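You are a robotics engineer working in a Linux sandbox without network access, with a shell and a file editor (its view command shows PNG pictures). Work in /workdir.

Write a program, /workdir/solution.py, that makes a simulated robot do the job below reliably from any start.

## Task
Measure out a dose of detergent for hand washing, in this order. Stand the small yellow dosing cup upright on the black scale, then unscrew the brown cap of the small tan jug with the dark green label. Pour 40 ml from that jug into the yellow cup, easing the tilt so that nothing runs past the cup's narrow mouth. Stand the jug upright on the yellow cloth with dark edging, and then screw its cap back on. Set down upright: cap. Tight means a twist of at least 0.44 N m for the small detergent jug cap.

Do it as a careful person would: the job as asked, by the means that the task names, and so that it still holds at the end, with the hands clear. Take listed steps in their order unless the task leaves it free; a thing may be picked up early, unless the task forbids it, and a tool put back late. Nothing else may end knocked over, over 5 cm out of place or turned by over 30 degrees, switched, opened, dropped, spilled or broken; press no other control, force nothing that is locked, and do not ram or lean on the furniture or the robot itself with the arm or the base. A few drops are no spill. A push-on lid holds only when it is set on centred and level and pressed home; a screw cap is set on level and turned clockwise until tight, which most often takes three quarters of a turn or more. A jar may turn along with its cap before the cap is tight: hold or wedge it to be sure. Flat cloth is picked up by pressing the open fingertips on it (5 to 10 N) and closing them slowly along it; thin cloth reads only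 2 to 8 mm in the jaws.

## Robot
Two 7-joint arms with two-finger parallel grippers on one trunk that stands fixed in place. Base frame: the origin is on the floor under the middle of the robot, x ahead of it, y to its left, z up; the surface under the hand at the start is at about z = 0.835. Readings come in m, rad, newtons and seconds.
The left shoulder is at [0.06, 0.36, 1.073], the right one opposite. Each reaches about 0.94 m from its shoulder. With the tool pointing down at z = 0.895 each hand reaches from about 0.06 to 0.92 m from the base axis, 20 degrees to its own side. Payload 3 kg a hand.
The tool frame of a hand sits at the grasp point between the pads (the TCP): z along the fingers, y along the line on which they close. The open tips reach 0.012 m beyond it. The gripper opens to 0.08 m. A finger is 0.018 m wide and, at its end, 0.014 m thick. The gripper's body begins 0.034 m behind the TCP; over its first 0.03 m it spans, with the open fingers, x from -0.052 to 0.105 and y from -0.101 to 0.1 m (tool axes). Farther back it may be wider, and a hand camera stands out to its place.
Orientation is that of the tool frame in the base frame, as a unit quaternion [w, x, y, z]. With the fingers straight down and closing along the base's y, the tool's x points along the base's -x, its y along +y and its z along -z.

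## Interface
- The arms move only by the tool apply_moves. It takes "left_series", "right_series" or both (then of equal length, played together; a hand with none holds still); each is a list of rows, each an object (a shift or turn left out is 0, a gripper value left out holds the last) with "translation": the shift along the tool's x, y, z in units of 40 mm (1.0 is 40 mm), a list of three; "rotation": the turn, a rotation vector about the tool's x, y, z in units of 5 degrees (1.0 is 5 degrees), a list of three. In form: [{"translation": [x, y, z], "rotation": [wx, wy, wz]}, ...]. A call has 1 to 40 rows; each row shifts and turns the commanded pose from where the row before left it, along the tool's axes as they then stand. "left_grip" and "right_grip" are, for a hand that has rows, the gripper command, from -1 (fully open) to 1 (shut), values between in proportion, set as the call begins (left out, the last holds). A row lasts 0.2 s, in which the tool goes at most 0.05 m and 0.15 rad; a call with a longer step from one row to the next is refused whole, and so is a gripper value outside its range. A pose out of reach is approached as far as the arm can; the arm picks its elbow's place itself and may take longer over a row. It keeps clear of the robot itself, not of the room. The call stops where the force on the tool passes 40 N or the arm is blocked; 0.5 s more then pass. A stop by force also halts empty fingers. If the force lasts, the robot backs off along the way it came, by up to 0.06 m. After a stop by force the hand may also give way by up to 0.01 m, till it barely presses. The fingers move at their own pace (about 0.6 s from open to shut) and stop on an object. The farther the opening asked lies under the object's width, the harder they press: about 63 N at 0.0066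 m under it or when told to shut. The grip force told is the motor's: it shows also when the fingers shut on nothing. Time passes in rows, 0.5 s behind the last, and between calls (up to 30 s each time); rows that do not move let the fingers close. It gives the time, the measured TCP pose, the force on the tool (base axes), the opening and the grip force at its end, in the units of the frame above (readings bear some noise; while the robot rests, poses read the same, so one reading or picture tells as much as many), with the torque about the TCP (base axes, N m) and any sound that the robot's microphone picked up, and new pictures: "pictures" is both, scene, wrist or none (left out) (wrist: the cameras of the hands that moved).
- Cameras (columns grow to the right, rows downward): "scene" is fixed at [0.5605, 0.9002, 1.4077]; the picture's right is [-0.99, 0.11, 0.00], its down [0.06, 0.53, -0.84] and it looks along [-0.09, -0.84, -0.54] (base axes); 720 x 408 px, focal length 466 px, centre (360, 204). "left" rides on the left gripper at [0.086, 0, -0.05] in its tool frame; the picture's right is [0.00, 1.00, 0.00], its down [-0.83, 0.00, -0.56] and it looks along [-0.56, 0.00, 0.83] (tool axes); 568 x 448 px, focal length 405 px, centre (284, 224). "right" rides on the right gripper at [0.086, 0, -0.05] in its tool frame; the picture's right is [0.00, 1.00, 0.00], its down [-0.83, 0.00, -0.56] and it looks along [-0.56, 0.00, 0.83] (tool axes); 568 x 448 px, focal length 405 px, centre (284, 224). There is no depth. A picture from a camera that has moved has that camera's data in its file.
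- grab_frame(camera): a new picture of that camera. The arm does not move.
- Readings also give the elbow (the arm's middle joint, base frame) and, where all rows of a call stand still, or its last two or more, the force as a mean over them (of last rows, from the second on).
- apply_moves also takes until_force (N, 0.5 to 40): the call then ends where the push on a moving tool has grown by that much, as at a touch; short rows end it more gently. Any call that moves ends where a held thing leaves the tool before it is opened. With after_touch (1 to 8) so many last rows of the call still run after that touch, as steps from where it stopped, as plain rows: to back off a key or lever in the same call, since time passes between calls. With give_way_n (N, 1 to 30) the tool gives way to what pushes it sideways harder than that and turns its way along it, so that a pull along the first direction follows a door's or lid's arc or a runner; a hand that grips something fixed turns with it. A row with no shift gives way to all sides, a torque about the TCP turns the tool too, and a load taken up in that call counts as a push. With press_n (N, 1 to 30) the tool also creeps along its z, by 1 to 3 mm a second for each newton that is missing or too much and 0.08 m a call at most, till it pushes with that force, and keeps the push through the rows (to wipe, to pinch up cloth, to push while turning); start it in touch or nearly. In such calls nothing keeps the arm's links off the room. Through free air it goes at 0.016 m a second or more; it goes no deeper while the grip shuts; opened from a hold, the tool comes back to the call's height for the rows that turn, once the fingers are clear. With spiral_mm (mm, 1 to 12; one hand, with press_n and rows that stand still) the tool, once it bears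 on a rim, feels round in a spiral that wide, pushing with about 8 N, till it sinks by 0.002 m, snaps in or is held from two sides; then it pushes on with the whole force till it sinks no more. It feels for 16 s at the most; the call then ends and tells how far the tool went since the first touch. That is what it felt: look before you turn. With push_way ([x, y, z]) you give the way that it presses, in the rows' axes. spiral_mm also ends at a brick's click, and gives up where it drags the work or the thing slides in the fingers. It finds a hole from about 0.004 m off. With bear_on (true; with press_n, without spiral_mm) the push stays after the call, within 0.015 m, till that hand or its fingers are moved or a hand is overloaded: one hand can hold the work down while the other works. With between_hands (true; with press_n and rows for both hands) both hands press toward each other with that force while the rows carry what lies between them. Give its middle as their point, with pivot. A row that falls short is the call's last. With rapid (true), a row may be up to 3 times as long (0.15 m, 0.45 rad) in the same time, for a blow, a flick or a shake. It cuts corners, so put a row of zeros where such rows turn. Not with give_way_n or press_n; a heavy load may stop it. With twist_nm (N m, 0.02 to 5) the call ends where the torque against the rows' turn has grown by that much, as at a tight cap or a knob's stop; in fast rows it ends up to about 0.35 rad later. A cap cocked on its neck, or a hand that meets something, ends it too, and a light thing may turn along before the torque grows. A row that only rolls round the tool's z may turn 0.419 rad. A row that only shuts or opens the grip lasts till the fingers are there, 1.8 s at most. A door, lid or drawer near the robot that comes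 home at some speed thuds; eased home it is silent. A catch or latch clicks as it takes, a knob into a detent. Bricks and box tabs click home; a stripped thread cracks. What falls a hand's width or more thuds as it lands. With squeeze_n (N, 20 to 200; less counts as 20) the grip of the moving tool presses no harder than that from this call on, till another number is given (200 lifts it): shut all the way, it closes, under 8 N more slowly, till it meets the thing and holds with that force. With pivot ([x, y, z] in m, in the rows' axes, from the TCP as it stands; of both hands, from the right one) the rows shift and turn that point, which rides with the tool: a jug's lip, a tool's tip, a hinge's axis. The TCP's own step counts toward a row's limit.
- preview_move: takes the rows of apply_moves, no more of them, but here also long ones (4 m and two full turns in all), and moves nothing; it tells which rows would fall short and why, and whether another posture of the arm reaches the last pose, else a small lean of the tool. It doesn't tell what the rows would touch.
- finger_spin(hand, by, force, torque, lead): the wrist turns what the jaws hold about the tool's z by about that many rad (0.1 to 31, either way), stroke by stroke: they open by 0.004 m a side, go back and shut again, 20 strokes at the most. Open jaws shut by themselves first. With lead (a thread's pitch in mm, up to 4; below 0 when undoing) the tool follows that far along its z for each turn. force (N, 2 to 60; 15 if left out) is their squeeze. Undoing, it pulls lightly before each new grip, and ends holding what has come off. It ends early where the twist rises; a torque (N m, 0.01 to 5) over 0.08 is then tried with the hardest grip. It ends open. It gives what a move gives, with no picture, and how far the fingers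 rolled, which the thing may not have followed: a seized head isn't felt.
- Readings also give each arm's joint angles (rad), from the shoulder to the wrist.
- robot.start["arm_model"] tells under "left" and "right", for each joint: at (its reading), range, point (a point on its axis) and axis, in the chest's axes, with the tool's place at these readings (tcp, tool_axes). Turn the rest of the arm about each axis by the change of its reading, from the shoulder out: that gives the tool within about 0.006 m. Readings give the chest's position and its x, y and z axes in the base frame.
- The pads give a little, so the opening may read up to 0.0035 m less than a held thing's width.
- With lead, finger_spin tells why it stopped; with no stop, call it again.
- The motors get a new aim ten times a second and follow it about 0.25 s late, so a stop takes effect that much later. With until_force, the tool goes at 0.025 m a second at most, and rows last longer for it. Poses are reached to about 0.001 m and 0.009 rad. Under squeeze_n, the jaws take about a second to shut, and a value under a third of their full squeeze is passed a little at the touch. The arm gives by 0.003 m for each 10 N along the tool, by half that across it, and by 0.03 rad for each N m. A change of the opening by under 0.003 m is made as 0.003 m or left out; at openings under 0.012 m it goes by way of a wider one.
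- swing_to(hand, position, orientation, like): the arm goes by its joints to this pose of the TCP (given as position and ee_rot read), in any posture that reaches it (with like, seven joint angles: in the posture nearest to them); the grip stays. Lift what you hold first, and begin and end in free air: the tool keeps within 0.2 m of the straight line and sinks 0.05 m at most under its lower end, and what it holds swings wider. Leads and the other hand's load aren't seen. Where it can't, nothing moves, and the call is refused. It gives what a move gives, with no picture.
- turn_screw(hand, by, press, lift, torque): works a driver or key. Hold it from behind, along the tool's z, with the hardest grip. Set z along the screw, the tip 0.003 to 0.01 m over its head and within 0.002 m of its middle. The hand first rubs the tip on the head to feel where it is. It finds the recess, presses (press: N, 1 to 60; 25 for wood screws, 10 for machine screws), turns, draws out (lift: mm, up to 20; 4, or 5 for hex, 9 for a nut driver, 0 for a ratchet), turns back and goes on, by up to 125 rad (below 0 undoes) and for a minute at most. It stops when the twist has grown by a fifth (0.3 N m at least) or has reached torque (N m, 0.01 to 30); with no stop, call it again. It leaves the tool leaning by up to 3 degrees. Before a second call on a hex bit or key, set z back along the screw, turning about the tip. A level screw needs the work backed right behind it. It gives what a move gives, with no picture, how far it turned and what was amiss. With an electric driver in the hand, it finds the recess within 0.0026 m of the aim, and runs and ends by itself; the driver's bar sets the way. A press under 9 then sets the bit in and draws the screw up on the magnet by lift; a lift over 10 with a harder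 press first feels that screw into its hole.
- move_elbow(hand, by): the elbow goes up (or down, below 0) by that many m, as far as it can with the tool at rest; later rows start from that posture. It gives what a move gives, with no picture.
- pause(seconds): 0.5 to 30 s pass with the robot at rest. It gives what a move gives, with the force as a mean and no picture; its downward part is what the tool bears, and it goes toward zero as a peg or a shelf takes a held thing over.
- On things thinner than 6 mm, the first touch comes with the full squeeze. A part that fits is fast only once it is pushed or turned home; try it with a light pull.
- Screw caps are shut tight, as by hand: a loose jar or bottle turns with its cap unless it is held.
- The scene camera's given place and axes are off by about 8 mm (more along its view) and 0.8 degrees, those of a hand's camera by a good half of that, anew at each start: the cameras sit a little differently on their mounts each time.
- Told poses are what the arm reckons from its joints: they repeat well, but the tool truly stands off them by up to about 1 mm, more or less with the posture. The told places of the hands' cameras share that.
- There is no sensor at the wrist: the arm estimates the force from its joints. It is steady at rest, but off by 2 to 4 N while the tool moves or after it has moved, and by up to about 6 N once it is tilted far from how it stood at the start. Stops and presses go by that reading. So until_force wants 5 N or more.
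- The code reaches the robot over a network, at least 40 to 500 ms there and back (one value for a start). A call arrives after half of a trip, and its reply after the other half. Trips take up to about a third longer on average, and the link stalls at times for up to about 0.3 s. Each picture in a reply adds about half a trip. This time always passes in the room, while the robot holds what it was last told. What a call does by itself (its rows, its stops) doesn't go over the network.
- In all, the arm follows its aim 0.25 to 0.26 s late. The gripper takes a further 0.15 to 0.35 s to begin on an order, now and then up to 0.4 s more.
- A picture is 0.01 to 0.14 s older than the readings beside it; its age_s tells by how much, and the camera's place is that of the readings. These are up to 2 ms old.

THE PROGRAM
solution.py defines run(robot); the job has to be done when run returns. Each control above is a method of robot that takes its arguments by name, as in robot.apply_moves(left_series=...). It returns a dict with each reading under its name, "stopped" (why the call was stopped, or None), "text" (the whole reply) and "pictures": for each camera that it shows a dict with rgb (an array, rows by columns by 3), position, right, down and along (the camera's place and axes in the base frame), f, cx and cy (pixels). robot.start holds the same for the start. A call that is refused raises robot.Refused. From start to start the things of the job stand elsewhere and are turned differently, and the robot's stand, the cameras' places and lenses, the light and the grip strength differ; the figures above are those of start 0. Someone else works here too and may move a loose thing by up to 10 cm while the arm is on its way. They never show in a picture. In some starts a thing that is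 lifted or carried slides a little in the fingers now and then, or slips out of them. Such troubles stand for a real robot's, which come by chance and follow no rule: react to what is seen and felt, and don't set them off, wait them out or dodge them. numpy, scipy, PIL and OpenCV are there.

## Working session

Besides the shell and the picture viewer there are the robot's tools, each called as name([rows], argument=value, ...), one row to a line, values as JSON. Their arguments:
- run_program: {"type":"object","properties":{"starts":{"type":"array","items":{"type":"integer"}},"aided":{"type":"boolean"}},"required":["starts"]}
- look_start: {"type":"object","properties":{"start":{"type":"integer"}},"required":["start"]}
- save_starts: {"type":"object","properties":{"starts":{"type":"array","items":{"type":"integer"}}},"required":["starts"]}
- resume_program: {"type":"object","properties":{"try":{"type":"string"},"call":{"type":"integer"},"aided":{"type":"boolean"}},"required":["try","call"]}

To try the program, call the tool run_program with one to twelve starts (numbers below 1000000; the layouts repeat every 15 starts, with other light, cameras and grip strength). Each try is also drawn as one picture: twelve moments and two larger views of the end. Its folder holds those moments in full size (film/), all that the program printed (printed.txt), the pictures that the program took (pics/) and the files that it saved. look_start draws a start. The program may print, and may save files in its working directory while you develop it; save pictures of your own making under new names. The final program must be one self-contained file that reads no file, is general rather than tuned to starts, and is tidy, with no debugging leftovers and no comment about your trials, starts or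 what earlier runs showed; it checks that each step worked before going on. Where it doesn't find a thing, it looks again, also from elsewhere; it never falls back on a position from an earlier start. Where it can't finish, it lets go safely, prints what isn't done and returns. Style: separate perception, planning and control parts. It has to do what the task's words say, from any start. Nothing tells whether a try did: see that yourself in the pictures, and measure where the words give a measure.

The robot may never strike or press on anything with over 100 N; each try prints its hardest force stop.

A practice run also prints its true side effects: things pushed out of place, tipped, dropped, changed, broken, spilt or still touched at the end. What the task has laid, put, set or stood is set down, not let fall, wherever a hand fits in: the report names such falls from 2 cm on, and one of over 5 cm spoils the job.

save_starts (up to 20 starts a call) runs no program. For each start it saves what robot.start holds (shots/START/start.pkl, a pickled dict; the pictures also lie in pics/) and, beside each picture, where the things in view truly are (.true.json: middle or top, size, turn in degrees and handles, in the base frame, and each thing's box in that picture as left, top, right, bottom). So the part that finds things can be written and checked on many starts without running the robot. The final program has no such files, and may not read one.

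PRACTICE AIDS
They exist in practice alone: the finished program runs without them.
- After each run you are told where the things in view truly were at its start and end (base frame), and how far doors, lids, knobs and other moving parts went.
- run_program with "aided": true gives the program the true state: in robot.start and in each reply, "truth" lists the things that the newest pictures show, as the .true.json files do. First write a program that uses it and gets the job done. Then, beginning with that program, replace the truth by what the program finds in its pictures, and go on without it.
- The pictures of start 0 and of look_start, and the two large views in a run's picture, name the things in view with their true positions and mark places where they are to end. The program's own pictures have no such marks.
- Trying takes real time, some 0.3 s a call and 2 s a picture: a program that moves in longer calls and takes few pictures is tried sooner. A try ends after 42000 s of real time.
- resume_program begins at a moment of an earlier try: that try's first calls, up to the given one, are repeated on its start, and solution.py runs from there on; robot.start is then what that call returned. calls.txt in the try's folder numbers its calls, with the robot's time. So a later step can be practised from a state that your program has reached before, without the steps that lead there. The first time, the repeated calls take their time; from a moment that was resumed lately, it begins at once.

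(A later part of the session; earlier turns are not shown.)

```bash
cd /workdir/dev; cat p0*.py p1*.py p2*.py
```

```text
"""Measure out a dose of detergent: cup onto the scale, cap off, pour, jug onto the cloth, cap on.

The file has four parts: geometry, perception, planning and control.
Lengths are in metres and angles in degrees unless a name says otherwise.
"""
from collections import namedtuple
from contextlib import suppress
from functools import cached_property
from itertools import combinations, product

import cv2
import numpy as np
from scipy.optimize import least_squares
from scipy.spatial import Delaunay, cKDTree
from scipy.spatial.transform import Rotation

# ============================================================================ geometry

UP = np.array([0.0, 0.0, 1.0])


class Pose:
    """A rigid placement: position p and rotation matrix R."""

    def __init__(self, p=(0, 0, 0), R=np.eye(3)):
        self.p, self.R = np.array(p, float), np.array(R, float)

    def __matmul__(self, other):
        return Pose(self.p + self.R @ other.p, self.R @ other.R)

    def __call__(self, points):
        return np.asarray(points) @ self.R.T + self.p

    def inv(self):
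        return Pose(-self.R.T @ self.p, self.R.T)

    def shifted(self, by):
        return Pose(self.p + by, self.R)

    def raised(self, by):
        return self.shifted(by * UP)

    def at_height(self, z):
        return self.raised(z - self.p[2])

    def gap(self, other):
        """Distance and angle to another pose."""
        return np.linalg.norm(self.p - other.p), np.degrees(np.linalg.norm(log_rot(self.R.T @ other.R)))

    def apart(self, other):
        """Distance to another pose as seen from above."""
        return np.linalg.norm(self.p[:2] - other.p[:2])

    @property
    def yaw(self):
        return bearing(self.R[:, 0])

    @property
    def lean(self):
        return np.degrees(np.arccos(np.clip(self.R[2, 2], -1, 1)))


def exp_rot(vector_rad):
    return cv2.Rodrigues(np.array(vector_rad, float))[0]


def log_rot(R):
    return Rotation.from_matrix(R).as_rotvec()


def turn(axis, angle):
    return exp_rot(np.asarray(axis, float) * np.radians(angle))


def swing_between(a, b):
    """The least turn, as a vector in rad, that takes one direction into another."""
    axis = np.cross(a, b)
    return axis / max(np.linalg.norm(axis), 1e-9) * np.arctan2(np.linalg.norm(axis), np.dot(a, b))


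def heading(angle):
    return np.array([np.cos(np.radians(angle)), np.sin(np.radians(angle)), 0.0])


def bearing(vector):
    return np.degrees(np.arctan2(vector[1], vector[0]))


def wrap(angle):
    return (angle + 180) % 360 - 180


def standing(xy, z, yaw=0.0):
    return Pose([xy[0], xy[1], z], turn(UP, yaw))


def tool_axes(azimuth, dip=90.0):
    """Fingers point along the azimuth, dipped below the level; the camera trails or hangs under them."""
    return turn(UP, azimuth) @ turn([0, 1, 0], dip - 90) @ np.diag([-1.0, 1.0, -1.0])


def tool_angles(tool):
    """Azimuth and dip of a tool whose jaws close along a level line."""
    return bearing(tool.R[:, 1]) - 90, 90 + np.degrees(np.arctan2(tool.R[2, 0], -tool.R[2, 2]))


def ring(a, b, z, power=2.0, x=0.0, n=24):
    """Level superellipse with half axes a and b; a higher power gives a squarer outline."""
    t = np.linspace(0, 2 * np.pi, n, endpoint=False)
    c, s = np.cos(t), np.sin(t)
    return np.c_[x + a * np.sign(c) * np.abs(c) ** (2 / power), b * np.sign(s) * np.abs(s) ** (2 / power), np.full(n, z)]


def block(low, high, step=0.012):
    """Points that fill a box."""
    return np.array(list(product(*[np.linspace(a, b, max(2, int((b - a) / step) + 1)) for a, b in zip(low, high)])))


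def solid(shape, step=0.007):
    """Points that fill a list of convex point sets."""
    grids = [block(part.min(0), part.max(0), step) for part in shape]
    return np.vstack([*shape, *(grid[Delaunay(part).find_simplex(grid) >= 0] for part, grid in zip(shape, grids))])


# ---------------------------------------------------------------------------- what is known of robot and things

COUNTER_Z = 0.835
CLOTH_Z = COUNTER_Z + 0.012
CAMERA_ON_TOOL = Pose([0.086, 0, -0.05], np.column_stack([[0, 1, 0], [-0.8269, 0, -0.5624], [-0.5624, 0, 0.8269]]))
PAD_MARKS = np.array([[-0.0051, 0.04, 0.0114], [0.0061, 0.05, 0.0111]])  # innermost and topmost point of a pad in the picture
FINGER = np.vstack([block([-0.01, -0.001, 0], [0.01, 0.018, 0.013], 1), block([-0.012, 0, -0.034], [0.012, 0.03, -0.012], 1)])
OPEN_FINGERS = np.vstack([block([-0.009, 0.04 * side, -0.034], [0.009, 0.058 * side, 0.012]) for side in (-1, 1)])
HAND = np.vstack([
    block([-0.032, -0.103, -0.105], [0.032, 0.103, -0.034]), block([-0.052, -0.022, -0.09], [0, 0.022, -0.034]),
    block([0.06, -0.02, -0.085], [0.11, 0.02, -0.034]), block([-0.05, -0.05, -0.26], [0.05, 0.05, -0.105], 0.02), OPEN_FINGERS,
])


def drum(r_low, r_high, z_low, z_high):
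    return np.vstack([ring(r_low, r_low, z_low), ring(r_high, r_high, z_high)])


def rod(start, end, radius):
    ball = radius * np.vstack([ring(np.cos(a), np.cos(a), np.sin(a), n=8) for a in (-1.2, -0.5, 0, 0.5, 1.2)])
    return np.vstack([ball + start, ball + end])


# A shape is a list of convex point sets; its origin lies in the middle of its foot.
CUP_RADIUS, CUP_HEIGHT = 0.0278, 0.057
CUP = [drum(0.024, CUP_RADIUS, 0, CUP_HEIGHT)]

CAP_HEIGHT = 0.042
CAP = [drum(0.0184, 0.0184, 0, 0.016), np.vstack([drum(0.0146, 0.0142, 0.016, 0.039), ring(0.012, 0.012, CAP_HEIGHT)])]

# The jug's z runs up through its neck and its x points to its handle.
NECK_RADIUS, NECK_TOP, CAP_SEAT = 0.0136, 0.176, 0.163
JUG = [
    np.vstack([ring(0.0365, 0.0265, 0, 4), ring(0.0395, 0.0306, 0.005, 4), ring(0.0395, 0.0306, 0.128, 4),
               ring(0.0364, 0.0271, 0.138, 3.3), ring(0.0289, 0.021, 0.15, 2.4), ring(0.0156, 0.0156, 0.16)]),
    drum(NECK_RADIUS, NECK_RADIUS, 0.155, NECK_TOP),
    np.vstack([ring(a, b, z, 3, 0.054) for a, b, z in ((0.0185, 0.0242, 0.001), (0.0205, 0.0262, 0.008), (0.0205, 0.0262, 0.048), (0.0155, 0.0212, 0.056))]),
    rod([0.068, 0, 0.05], [0.066, 0, 0.123], 0.007),
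    rod([0.066, 0, 0.123], [0.0556, 0, 0.137], 0.007),
    rod([0.0556, 0, 0.137], [0.034, 0, 0.137], 0.007),
]

# The scale's origin lies under the middle of its display, and its x points to its pan.
SCALE_MIDDLE, SCALE_HALF, SCALE_HEIGHT = 0.085, np.array([0.11, 0.085]), 0.018
PAN_AT = np.array([0.103, 0, SCALE_HEIGHT])
DISPLAY_HALF = np.array([0.01275, 0.03075])
DISPLAY = [block([*-DISPLAY_HALF, SCALE_HEIGHT], [*DISPLAY_HALF, SCALE_HEIGHT], 1)]
SCALE = [np.vstack([ring(*SCALE_HALF, z, 12, SCALE_MIDDLE, n=40) for z in (0.003, SCALE_HEIGHT)])]

# How a thing looks: its shapes by colour, the foremost first.
CUP_LOOK = {"cup": CUP}
CAP_LOOK = {"cap": CAP}
OPEN_JUG_LOOK = {"jug": JUG}
SHUT_JUG_LOOK = {"cap": [part + CAP_SEAT * UP for part in CAP], "jug": JUG}
SCALE_LOOK = {"display": DISPLAY, "black": SCALE}

# Colours as margins that must all be positive, from the roots of the white-balanced channels:
# r is red less green, y is green less blue and l is green.
COLOURS = {
    "cup": lambda r, y, l: [(r - 0.56) / 0.12, (y - 1.75) / 0.2],
    "cap": lambda r, y, l: [(r - 0.62) / 0.2, (r + np.clip(3.3 - 0.45 * l, 0.1, 0.8) - y) / 0.15, (y - r + 1.0) / 0.2, (2.1 - r) / 0.15],
    "jug": lambda r, y, l: [(r - 0.52) / 0.12, (1.9 - y) / 0.2, (y - 0.6) / 0.2, (y - r) / 0.15],
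    "label": lambda r, y, l: [(0.15 - r) / 0.1, (r + 0.8) / 0.1, (y - 0.5) / 0.15, (1.5 - y) / 0.15, (10 - l) / 0.7],
    "cloth": lambda r, y, l: [(0.42 - r) / 0.12, (r + 0.7) / 0.15, (y - 1.9) / 0.4],
    "display": lambda r, y, l: [(-0.2 - r) / 0.1, (r + 1.0) / 0.15, (0.9 - y) / 0.2, (l - 8) / 1.0],
    "black": lambda r, y, l: [(8.8 - l) / 1.0, (0.4 - np.abs(r)) / 0.1, (0.5 - np.abs(y)) / 0.15],
}

# A grip: how far above the thing's foot it is, what the jaws may read on it, and their squeeze in N.
Grip = namedtuple("Grip", "z narrowest widest squeeze")
CUP_GRIP = Grip(0.043, 0.046, 0.059, 20)
CAP_GRIP = Grip(0.032, 0.024, 0.045, 20)
SHUT_JUG_GRIP = Grip(CAP_SEAT + CAP_GRIP.z, 0.024, 0.04, 200)
OPEN_JUG_GRIP = Grip(0.174, 0.022, 0.04, 200)
FLANK_GRIP = Grip(0.103, 0.055, 0.066, 200)


class Thing:
    """A loose thing, and where it was last seen or felt. While a hand holds it, its pose rides with that hand."""

    def __init__(self, name, look, grip=None, side_lean=None):
        """A round thing is given the lean that it has when it lies on its side."""
        self.name, self.look, self.grip = name, look, grip
        self.is_round = side_lean is not None
        self.rests = [self.resting_at(lean) for lean in ((0, side_lean, 180) if self.is_round else (0,))]
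        self.holder, self.in_holder, self.located = None, None, False

    @property
    def shape(self):
        return sum(self.look.values(), [])

    def resting_at(self, lean):
        """The thing on the level z = 0; if it leans, with its middle over the origin."""
        R = turn([0, 1, 0], lean)
        points = np.vstack(self.shape) @ R.T
        return Pose([-points[:, 0].mean(), 0, -points[:, 2].min()], R) if lean else Pose()

    @property
    def pose(self):
        return self.holder.pose @ self.in_holder if self.holder else self.in_holder

    @pose.setter
    def pose(self, pose):
        self.in_holder = self.holder.pose.inv() @ pose if self.holder else pose

    def pass_to(self, holder):
        pose, self.holder = self.pose, holder
        self.pose = pose


class Cloth:
    """The folded cloth, by points that cover its yellow top face."""

    def __init__(self, points):
        self.points, self.p = points, points.mean(0)

    def distance(self, point):
        return np.linalg.norm(self.points[:, :2] - point[:2], axis=1).min()


# ============================================================================ perception


class Camera:
    """A hand's camera: how it truly sits on its mount, and what colour it gives to the counter."""

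    def __init__(self):
        self.mount = Pose()
        self.white = np.ones(3)

    def calibrate(self, views):
        """Learn both from pictures of the same still scene that were taken with open jaws."""
        self.white = np.median([counter_colour(view.rgb) for view in views], axis=0)
        features = [sift_features(view) for view in views]
        pairs = [(views[i], views[j], *match_features(features[i], features[j])) for i, j in combinations(range(len(views)), 2)]
        weights = np.concatenate([pair[4] for pair in pairs])
        pads = pad_outline(views)
        spread = np.repeat([0.006, 0.008], 3)

        def ray_gaps():
            gaps, depths = [], []
            for first, second, a, b, _ in pairs:
                A, B = first.pose, second.pose
                a, b = a @ A.R.T, b @ B.R.T
                normal = np.cross(a, b)
                size = np.maximum(np.linalg.norm(normal, axis=1), 1e-6)
                gaps.append(normal @ (B.p - A.p) / size)
                depths.append(np.sum(np.cross(B.p - A.p, b) * normal, axis=1) / size**2)
            return np.concatenate(gaps), np.concatenate(depths)

        def misfit(x, used, noise):
            self.mount = Pose(x[:3], exp_rot(x[3:]))
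            into_camera = (CAMERA_ON_TOOL @ self.mount).inv()
            marks = [np.diag(views[0].pixels(into_camera(PAD_MARKS * [1, side, 1]))) - seen for side, seen in pads]
            return np.concatenate([(ray_gaps()[0] * weights)[used] / noise, x / spread, *np.repeat(marks, 4, axis=0) / 4])

        x, self.mount = np.zeros(6), Pose()
        for gate, noise in ((0.03, 0.004), (0.005, 0.0015), (0.0025, 0.001)):
            gaps, depths = ray_gaps()
            used = (np.abs(gaps) < gate) & (depths > 0.1) & (depths < 0.9)
            x = least_squares(misfit, x, loss="soft_l1", x_scale=spread, args=(used, noise)).x
            self.mount = Pose(x[:3], exp_rot(x[3:]))


def counter_colour(rgb):
    """Colour of the bright but not burnt-out half of a picture, scaled to a mean of one."""
    pixels = rgb[:320:4, ::4].reshape(-1, 3).astype(float)
    pixels = pixels[pixels.max(1) < 250]
    colour = np.median(pixels[pixels.min(1) >= np.percentile(pixels.min(1), 55)], axis=0)
    return colour / colour.mean()


def sift_features(view):
    points, descriptors = cv2.SIFT_create(contrastThreshold=0.015, enable_precise_upscale=True).detectAndCompute(
        cv2.cvtColor(view.rgb, cv2.COLOR_RGB2GRAY), cv2.erode(view.uncovered().astype(np.uint8), np.ones((61, 61))))
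    rays = view.rays_in_camera(np.array([point.pt for point in points]))
    return rays, np.sqrt(descriptors / descriptors.sum(1, keepdims=True)), np.array([point.size for point in points])


def match_features(a, b):
    """Rays to the features that two pictures share, and a weight that falls with the feature's size."""
    matches = [best for best, second in cv2.BFMatcher().knnMatch(a[1], b[1], k=2) if best.distance < 0.8 * second.distance]
    i, j = np.array([m.queryIdx for m in matches], int), np.array([m.trainIdx for m in matches], int)
    return a[0][i], b[0][j], 5 / np.maximum(5, np.maximum(a[2][i], b[2][j]))


def pad_outline(views):
    """Innermost column and top row of each black finger pad: the patches that are dark in every picture."""
    brightest = np.max([view.rgb.max(2) / np.percentile(view.rgb.max(2), 85) for view in views], axis=0)
    dark = cv2.morphologyEx((brightest < 0.55).astype(np.uint8), cv2.MORPH_OPEN, np.ones((5, 5)))
    dark[:280] = 0
    _, labels, stats, middles = cv2.connectedComponentsWithStats(dark)
    found = []
    for side in (-1, 1):
        areas = stats[1:, cv2.CC_STAT_AREA] * (side * (middles[1:, 0] - dark.shape[1] / 2) > 0)
        if areas.size and areas.max() > 1500:
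            rows, columns = np.nonzero(labels == 1 + areas.argmax())
            found.append((side, np.array([side * np.sort(side * columns)[15], np.sort(rows)[30]])))
    return found


class View:
    """One picture of a hand's camera."""

    def __init__(self, picture, camera, gap):
        self.rgb, self.f, self.camera = np.ascontiguousarray(picture["rgb"]), picture["f"], camera
        self.gap = gap
        self.covered = []  # outlines of things that are known to stand in front
        self.centre = np.array([picture["cx"], picture["cy"]]) - 0.5
        axes = np.column_stack([picture["right"], picture["down"], picture["along"]])
        self.told = Pose(picture["position"], Rotation.from_matrix(axes).as_matrix())
        self.maps = {}

    @property
    def pose(self):
        return self.told @ self.camera.mount

    def pixels(self, in_camera):
        return self.centre + self.f * in_camera[..., :2] / np.maximum(in_camera[..., 2:], 0.005)

    def project(self, points):
        return self.pixels(self.pose.inv()(points))

    def shows(self, points, margin=4):
        pixels = self.project(points)
        return np.all((pixels > margin) & (pixels < np.array(self.rgb.shape[1::-1]) - margin), axis=-1)

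    def rays_in_camera(self, pixels):
        rays = np.c_[(pixels - self.centre) / self.f, np.ones(len(pixels))]
        return rays / np.linalg.norm(rays, axis=1, keepdims=True)

    def sample(self, image, points):
        """The image's values at a grid of points in the room."""
        return cv2.remap(image, self.project(points).astype(np.float32), None, cv2.INTER_LINEAR)

    @cached_property
    def tones(self):
        """Red less green, green less blue, and green: of the roots of the white-balanced channels."""
        rgb = cv2.GaussianBlur(self.rgb.astype(np.float32), (0, 0), 0.9)
        red, green, blue = cv2.split(np.sqrt(rgb / self.camera.white.astype(np.float32)))
        return cv2.merge([red - green, green - blue, green])

    def likeness(self, colour):
        """Map from -1 (another colour) to 1 (this colour); 0 where the picture can't tell."""
        if colour not in self.maps:
            like = np.clip(np.min(COLOURS[colour](*cv2.split(self.tones)), axis=0), -1, 1)
            like[(self.rgb[..., 0] > 252) & (self.tones[..., 1] > 0.6) & (colour != "cloth")] = 0
            like[self.rgb.min(2) > 240] = -1
            if colour == "jug":
                beside = cv2.dilate((like > 0.5).astype(np.uint8), np.ones((61, 61))) > 0
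                like = np.where(beside, np.maximum(like, np.minimum(self.likeness("label"), 0.5)), like)
            contours, _ = cv2.findContours((like > 0).astype(np.uint8), cv2.RETR_EXTERNAL, cv2.CHAIN_APPROX_SIMPLE)
            enclosed = cv2.drawContours(np.zeros(like.shape, np.uint8), contours, -1, 1, cv2.FILLED) > 0
            like[enclosed] = np.maximum(like[enclosed], 0.2)
            self.maps[colour] = like
        return self.maps[colour] * self.uncovered()

    def outlines(self, shape, pose):
        into_camera = self.pose.inv() @ pose
        return [cv2.convexHull(self.pixels(into_camera(part)).astype(np.float32))[:, 0] for part in shape]

    def cover(self, shape, pose):
        """Disregard what lies behind this shape."""
        self.covered += self.outlines([part.mean(0) + 1.12 * (part - part.mean(0)) for part in shape], pose)

    def uncovered(self):
        finger = FINGER + [0, self.gap / 2, 0]
        fingers = self.outlines([finger, finger * [1, -1, 1]], self.told @ CAMERA_ON_TOOL.inv())
        return paint(fingers + self.covered, self.rgb.shape[:2]) == 0


def paint(outlines, size):
    mask = np.zeros(size, np.uint8)
    for outline in outlines:
        cv2.fillConvexPoly(mask, np.round(outline * 16).astype(np.int32), 1, shift=4)
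    return mask
```

```bash
cd /workdir/dev; cat p3*.py p4*.py
```

```text
# ---------------------------------------------------------------------------- finding things

# How far a pose may be off: shifts, and turns in rad. IN_JAWS is in the tool's axes, the others in the base's.
STANDS_ROUND = np.array([0.03, 0.03, 0, 0, 0, 0])
STANDS_TURNED = np.array([0.03, 0.03, 0, 0, 0, 0.4])
STANDS_LEANING = np.array([0.03, 0.03, 0.006, 0.08, 0.08, 0.4])
LIES_ANYHOW = np.array([0.03, 0.03, 0.012, 0.2, 0.2, 0.4])
SITS_ON_NECK = np.array([0.006, 0.006, 0.008, 0.1, 0.1, 0])
IN_JAWS = np.array([0.006, 0.002, 0.006, 0.02, 0.1, 0.02])
LEAST_MERIT = 0.5
NEAR_REACH = 5  # pixels
EDGE_TRUST = 6.0  # a whole outline weighs as much as this many marks that are each good to a pixel


def outline_points(view, look, pose):
    """Points along a thing's visible outline, in its own frame, with their outward normals in the picture."""
    into_camera, covers = view.pose.inv() @ pose, []
    for colour, shape in look.items():
        covers.append(view.outlines(shape, pose))
        for index, part in enumerate(shape):
            pixels = view.pixels(into_camera(part))
            hull = cv2.convexHull(pixels.astype(np.float32), returnPoints=False)[:, 0]
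            hull = np.r_[hull, hull[0]]
            sides = np.diff(pixels[hull], axis=0)
            lengths = np.maximum(np.linalg.norm(sides, axis=1), 1e-6)
            run = np.r_[0, np.cumsum(lengths)]
            marks = np.arange(0, run[-1], max(5, run[-1] / 150))
            points = np.column_stack([np.interp(marks, run, part[hull, k]) for k in range(3)])
            normals = (sides[:, ::-1] * [1, -1] / lengths[:, None])[np.searchsorted(run, marks, "right") - 1]
            others = sum(covers[:-1], []) + covers[-1][:index] + covers[-1][index + 1:]
            hidden = (paint(others, view.rgb.shape[:2]) > 0) | ~view.uncovered()
            outside = view.pixels(into_camera(points)) + 2 * normals
            seen = cv2.remap((~hidden).astype(np.uint8), outside[None].astype(np.float32), None, cv2.INTER_NEAREST)[0] > 0
            if seen.any():
                yield colour, points[seen], normals[seen]


def steps_along(image, pixels, normals, reach, width):
    """At each whole offset along the normals, the image's mean just inside less its mean just outside."""
    offsets = np.arange(-reach - width, reach + width) + 0.5
    lines = cv2.remap(image, (pixels[:, None] + offsets[:, None] * normals[:, None]).astype(np.float32), None, cv2.INTER_LINEAR,
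                      borderMode=cv2.BORDER_REPLICATE)
    total = np.cumsum(np.concatenate([0 * lines[:, :1], lines], axis=1), axis=1)
    return (2 * total[:, width:-width] - total[:, :-2 * width] - total[:, 2 * width:]) / width


def nearest_edges(view, colour, pixels, normals, reach):
    """Along each normal, how far off the thing's edge lies, and whether there is one.

    From afar the edge is where the colour ends. Near by it is the sharpest change of tone, since sheen pales the rims.
    """
    fall = steps_along(view.likeness(colour), pixels, normals, reach, 4)
    if reach > NEAR_REACH:
        strength = fall / 1.15
    else:
        change = np.linalg.norm(steps_along(view.tones, pixels, normals, reach, 2) * [3, 3, 1], axis=2)
        strength = np.sqrt(change / 0.7) * np.clip(1 + 0.5 * fall, 0.3, 1.5)
    offsets = np.arange(-reach, reach + 1)
    best = np.argmax(strength * (1 - 0.2 * np.abs(offsets) / reach), axis=1)
    peak = strength[np.arange(len(best)), best]
    weights = np.maximum(strength - 0.8 * peak[:, None], 0) * (np.abs(offsets - offsets[best, None]) <= 2) + 1e-9
    return weights @ offsets / weights.sum(1), peak > 1


def coloured_share(views, look, pose):
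    """Of what the pictures show within the thing's outline, the share that has the thing's colours."""
    good = total = 0
    for view in views:
        free = view.uncovered()
        for colour, shape in look.items():
            inside = free & (paint(view.outlines(shape, pose), free.shape) > 0)
            good, total, free = good + np.sum(view.likeness(colour)[inside] >= 0), total + inside.sum(), free & ~inside
    return good / max(total, 300)


def fit(views, look, pose, spread, pivot=None):
    """Move a thing till its outline lies on its edges in the pictures. Gives the pose and its merit, from 0 to 1."""
    free, pivot = spread > 0, pivot or Pose(pose.p)

    def moved(x):
        change = np.zeros(6)
        change[free] = x * spread[free]
        return pivot @ Pose(change[:3], exp_rot(change[3:])) @ pivot.inv() @ pose

    def misses(x):
        now = moved(x)
        return np.concatenate([np.sum(view.project(now(points)) * normals, axis=1) - goals for view, points, normals, goals in edges])

    x = np.zeros(free.sum())
    for reach in (22, 12, 8, 5, 4):
        edges, count = [], 0
        for view in views:
            for colour, points, normals in outline_points(view, look, moved(x)):
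                pixels = view.project(moved(x)(points))
                offsets, sharp = nearest_edges(view, colour, pixels, normals, reach)
                edges.append((view, points[sharp], normals[sharp], (np.sum(pixels * normals, axis=1) + offsets)[sharp]))
                count += len(points)
        if sum(len(edge[1]) for edge in edges) < 12:
            return pose, 0.0
        for _ in range(5):
            miss = misses(x)
            slopes = np.column_stack([(misses(x + 1e-3 * unit) - miss) / 1e-3 for unit in np.eye(len(x))])
            weighted = slopes.T * EDGE_TRUST / len(miss) / (1 + (miss / (0.45 * reach))**2)
            x = x - np.linalg.solve(weighted @ slopes + np.eye(len(x)), weighted @ miss + x)
    return moved(x), np.sum(np.abs(misses(x)) < 2.5) / max(count, 30) * coloured_share(views, look, moved(x))


def confirm(views, look, pose, spread, pivot=None):
    """The pose of a thing made exact, or None if it isn't about there."""
    seen, merit = fit(views, look, pose, spread, pivot)
    return seen if merit >= LEAST_MERIT and seen.gap(pose)[0] < 0.02 else None


def has_slid(seen, expected):
    """Whether a thing in the jaws is farther off than the hand's own camera may err."""
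    distance, angle = seen.gap(expected)
    return distance > 0.006 or angle > 5


def level_spread(thing, pose):
    """How a thing can be moved over a level without a change in how it rests."""
    return STANDS_ROUND if thing.is_round and abs(pose.R[2, 2]) > 0.95 else STANDS_TURNED


def probe_score(views, look, rest, places, yaws, within=1.0):
    """For each place and yaw, how well points inside the thing fall on its colours."""
    score = np.zeros((len(places), len(yaws)))
    for colour, shape in look.items():
        probes = rest(np.vstack([part.mean(0) + share * (part - part.mean(0))[::step] for part in shape
                                 for share, step in ((0.85, 1 + len(part) // 12), (0.45, 1 + len(part) // 7))]))
        probes = probes[np.hypot(probes[:, 0], probes[:, 1]) < within]
        for view in views if len(probes) else []:
            likeness = view.likeness(colour)
            for k, yaw in enumerate(yaws):
                score[:, k] += view.sample(likeness, places[:, None] + probes @ turn(UP, yaw).T).mean(1)
    return score


def likely_poses(views, thing, rest, level, around, radius):
    """The few poses within a square about a place in which a thing that rests so would best match the colours."""
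    steps = np.arange(-radius, radius + 1e-6, 0.006)
    places = np.array([[around[0] + a, around[1] + b, level] for a in steps for b in steps])
    score = probe_score(views, thing.look, rest, places, [0], within=0.024)[:, 0]
    yaws = np.arange(0, 360, 10) if level_spread(thing, rest) is STANDS_TURNED else np.zeros(1)
    found = []
    while len(found) < 6 and score.max() > 0:
        distance = np.linalg.norm(places - places[score.argmax()], axis=1)
        near = places[distance < 0.02]
        turned = probe_score(views, thing.look, rest, near, yaws)
        for _ in yaws[:2]:
            i, k = np.unravel_index(turned.argmax(), turned.shape)
            found.append((turned[i, k], standing(near[i], level, yaws[k]) @ rest))
            turned[:, np.abs(wrap(yaws - yaws[k])) < 45] = -np.inf
        score[distance < 0.03] = 0
    found.sort(key=lambda item: -item[0])
    return [pose for value, pose in found[:3] if value > 0.5 * found[0][0]]


def find(views, thing, around, radius):
    """Pose of a thing within a square about a place, or None. What the hands take may also lie on the scale, or lean."""
    levels = [COUNTER_Z, COUNTER_Z + SCALE_HEIGHT] if thing.grip else [COUNTER_Z]
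    fits = [fit(views, thing.look, pose, level_spread(thing, pose)) for rest, level in product(thing.rests, levels)
            for pose in likely_poses(views, thing, rest, level, around, radius)]
    fits.sort(key=lambda result: -result[1])
    if thing.grip:
        leaning = [fit(views, thing.look, pose, LIES_ANYHOW) for pose, _ in fits[:3]]
        fits += [(pose, 0.9 * merit) for pose, merit in leaning]
    pose, merit = max(fits, key=lambda result: result[1], default=(None, 0))
    return pose if merit >= LEAST_MERIT else None


def find_cloth(views, around, radius):
    """The yellow cloth with dark edging within a square about a place, or None."""
    step = 0.003
    steps = np.arange(-radius, radius, step)
    grid = np.stack(np.meshgrid(around[0] + steps, around[1] + steps, [CLOTH_Z], indexing="ij"), -1)[:, :, 0]
    yellow, black = (np.max([view.sample(view.likeness(colour), grid) for view in views], axis=0) > 0.3 for colour in ("cloth", "black"))
    count, labels = cv2.connectedComponents(cv2.morphologyEx(yellow.astype(np.uint8), cv2.MORPH_OPEN, np.ones((7, 7))))
    for face in sorted((labels == k for k in range(1, count)), key=np.sum, reverse=True):
        edging = ~yellow & (cv2.dilate(face.astype(np.uint8), np.ones((5, 5))) > 0)
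        if face.sum() * step**2 > 0.005 and black[edging].mean() > 0.35:
            return Cloth(grid[face])
    return None


# ---------------------------------------------------------------------------- reading the scale

# The display's type at one character per millimetre: the ten digits and "g", each 12 wide.
TYPE = """
|   .:+++:.      .:+:.     ..:++::.    .:++++:.        :++:.  .:+++++++:.   .:+++:.   ++###+++++:  .:++++:.    .::++:..              |
|  :######+.   .+###+.    .:######+.  .+######+.      .+##+.  :########+.  :+#####+.  ##########: .+######+:  .+######:.             |
| .+##++###:  :+####+.    :###+++##:. +###+++##+.    .+###+.  :##+::::..  .+##+++##:. ::::::+###: +##+:::##+. :###++##+:             |
| +##:  .+#+. +#####+.    +##:  .+#+: ###:  .+#+:    :####+.  :++.        :##:  .:+:.       .+#+. +##.   +##: ##+.  .+#+.   ..:.  ...|
| +#+.   +#+: :..:+#+.    :+:.   +#+: ::.    +#+:   .+####+.  +#+.        +#+.             .:#+.  +#+.   :##: ##+.   +#+:  :+###+++++|
| ##+.   +##:    .+#+.          .+#+:       .+#+:  .:##++#+.  :#+:..:..   +#+.             :##+   +##:  .+#+: ##+.   :##: :+########+|
| ##+.   +##:    .+#+.         .:##:.     .:+#+:   :++::+#+.  :#######+.  +##+++++:       .+#+:   .:#++++#+:  ##+.   +##: +##+. .+##+|
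| ##+.   +##:    .+#+.         :##+.     :###+.   .++: .:#+.  +########+. +########:.    .:##:.    .+#####:   +#+:  :+##: +##:   .+#+|
| ##+.   +##:    .+#+.       .:##+:      :####:.  :++   :#+.  :++:...+##: +##+:::##+:    .+#+.    .:##+++#+:  :+########: +##:   .+#+|
| ##+.   :##:    .+#+.      .+##+.        .:+##+. ++:   :++.         :##: ##+.   :##:    :##+.    +##:  .+#+:  :+######+: +#+:   .+#+|
| ##+.   :#+:    .+#+.     .+##+.            :##: ##+::++#+:.        :+#+ +#+.   :##:   .:##:     ##+.   :##+   .....:++: +#+:   .+#+|
| +#+.   :#+:    .+#+.    .:##+.      ::.    :+#: ##########+ ...    :+#: +#+.   :++:   .+#+.     ##+.   :+#+        :++: +##:   .+#+|
| :++.  .+#+.    .:++.    ++#+.       ##+.   :#+: :::::++##+: +++.   :++: :++.   :#+:   :+#:.     +#+.   :+#+ :::.  .++:. +##:.  :+#+|
| .+#++++#+:  ...:+##:::. +##+::::::. +##+::++#+:      .:++.  +##+:::+#+. .:#++::+#+.  .:##:      +##+:.:+#+: :+#+::+#+:  :+#+::++##+|
|  :+#####:.  +#########+ +#########: .+######+:.      .:++.  .+######+.   .+#####+.   .+##:      .:######+:. .:#####+:.  .:+###+++++|
|   .:++::.   :++++:::::: :+++++:::::  .:++++:.         .::.   .:++++:.     .:+++:.    .:+:.       .:++++:.    .:+++:.      .:::.:+++|
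|                                                                                                                                .++:|
|                                                                                                                         .:::   .++:|
|                                                                                                                         :+#++:++++.|
|                                                                                                                          .:+##+++. |
"""
INK = " .:+#"
DOTS_PER_MM = 2
DIGITS_LEFT_MM = (18, 30.2, 42.4)  # units, tens and hundreds, from the "g"


def display_ink(view, scale):
    """The display squared up by its own corners, as darkness against its background."""
    half = np.round(DISPLAY_HALF[::-1] * 1000 * DOTS_PER_MM).astype(int)
    slack, rim = 10 * DOTS_PER_MM, 2 * DOTS_PER_MM
    across, up = (np.arange(n + slack - 0.5, -n - slack, -1) / 1000 / DOTS_PER_MM for n in half)
    grid = np.stack(np.meshgrid(up, across, [SCALE_HEIGHT], indexing="ij"), -1)[:, :, 0]
    picture = view.sample(view.rgb[..., 1].astype(np.float32), scale(grid))
    blank = np.pad(np.ones(2 * half[::-1], np.float32), rim)
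    left, top = cv2.minMaxLoc(cv2.matchTemplate(np.sqrt(picture), blank, cv2.TM_CCOEFF_NORMED))[3]
    picture = picture[top:top + blank.shape[0], left:left + blank.shape[1]]
    ground = cv2.GaussianBlur(cv2.morphologyEx(cv2.GaussianBlur(picture, (0, 0), 1), cv2.MORPH_CLOSE, np.ones((15, 15))), (0, 0), 2)
    lit = np.argwhere(picture > 0.6 * ground[3 * rim:-3 * rim].mean(0).clip(0.8 * np.median(ground)))[:, ::-1]
    ways = np.array([[-1, -1], [1, -1], [1, 1], [-1, 1]])
    corners = lit[np.argsort(lit @ ways.T, axis=0)[-3:]].mean(0) if len(lit) > 100 else half + ways * half
    warp = cv2.getPerspectiveTransform(np.float32(corners), np.float32(half + ways * (half - 1.5) - 0.5))
    ink = cv2.warpPerspective(np.clip(1 - picture / np.maximum(ground, 1), 0, 1), warp, tuple(2 * half))
    return ink[3:-3, rim:-rim]


class DisplayReader:
    def __init__(self):
        sheet = np.array([[INK.index(c) for c in line.strip("|")] for line in TYPE.split("\n")[1:-1]], np.float32)
        glyphs = [cv2.resize(glyph, None, fx=DOTS_PER_MM, fy=DOTS_PER_MM) for glyph in np.hsplit(sheet, 11)]
        blurs = (0.1, 0.5, 0.9)
        self.samples = [(k, cv2.GaussianBlur(glyph, (0, 0), blur * DOTS_PER_MM)) for k, glyph in enumerate(glyphs) for blur in blurs]
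        self.digits, self.unit = self.samples[:-len(blurs)], self.samples[-len(blurs):]

    @staticmethod
    def best_match(ink, samples):
        """Score, column and row, and number of the glyph that fits best."""
        return max((*cv2.minMaxLoc(cv2.matchTemplate(ink, sample, cv2.TM_CCOEFF_NORMED))[1::2], k) for k, sample in samples)

    def read(self, view, scale):
        """Grams shown, or None where the picture isn't clear."""
        if not view.shows(scale(DISPLAY[0])).all():
            return None
        (height, width), slack = self.unit[0][1].shape, 2 * DOTS_PER_MM
        ink = np.pad(display_ink(view, scale), ((2 * slack, 2 * slack), (50 * DOTS_PER_MM, slack)))
        score, (left, top), _ = self.best_match(ink[slack:-slack, ink.shape[1] * 2 // 3:], self.unit)
        text = ""
        for start in np.round(ink.shape[1] * 2 // 3 + left - np.array(DIGITS_LEFT_MM) * DOTS_PER_MM).astype(int):
            cell = ink[top:top + height + 2 * slack, start - slack:start + width + slack]
            if cell[:, 2 * slack:-2 * slack].max() < 0.4 * ink.max():
                break
            digit_score, _, digit = self.best_match(cell, self.digits)
            score, text = min(score, digit_score), str(digit) + text
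        return int(text) if text and score > 0.72 else None
```

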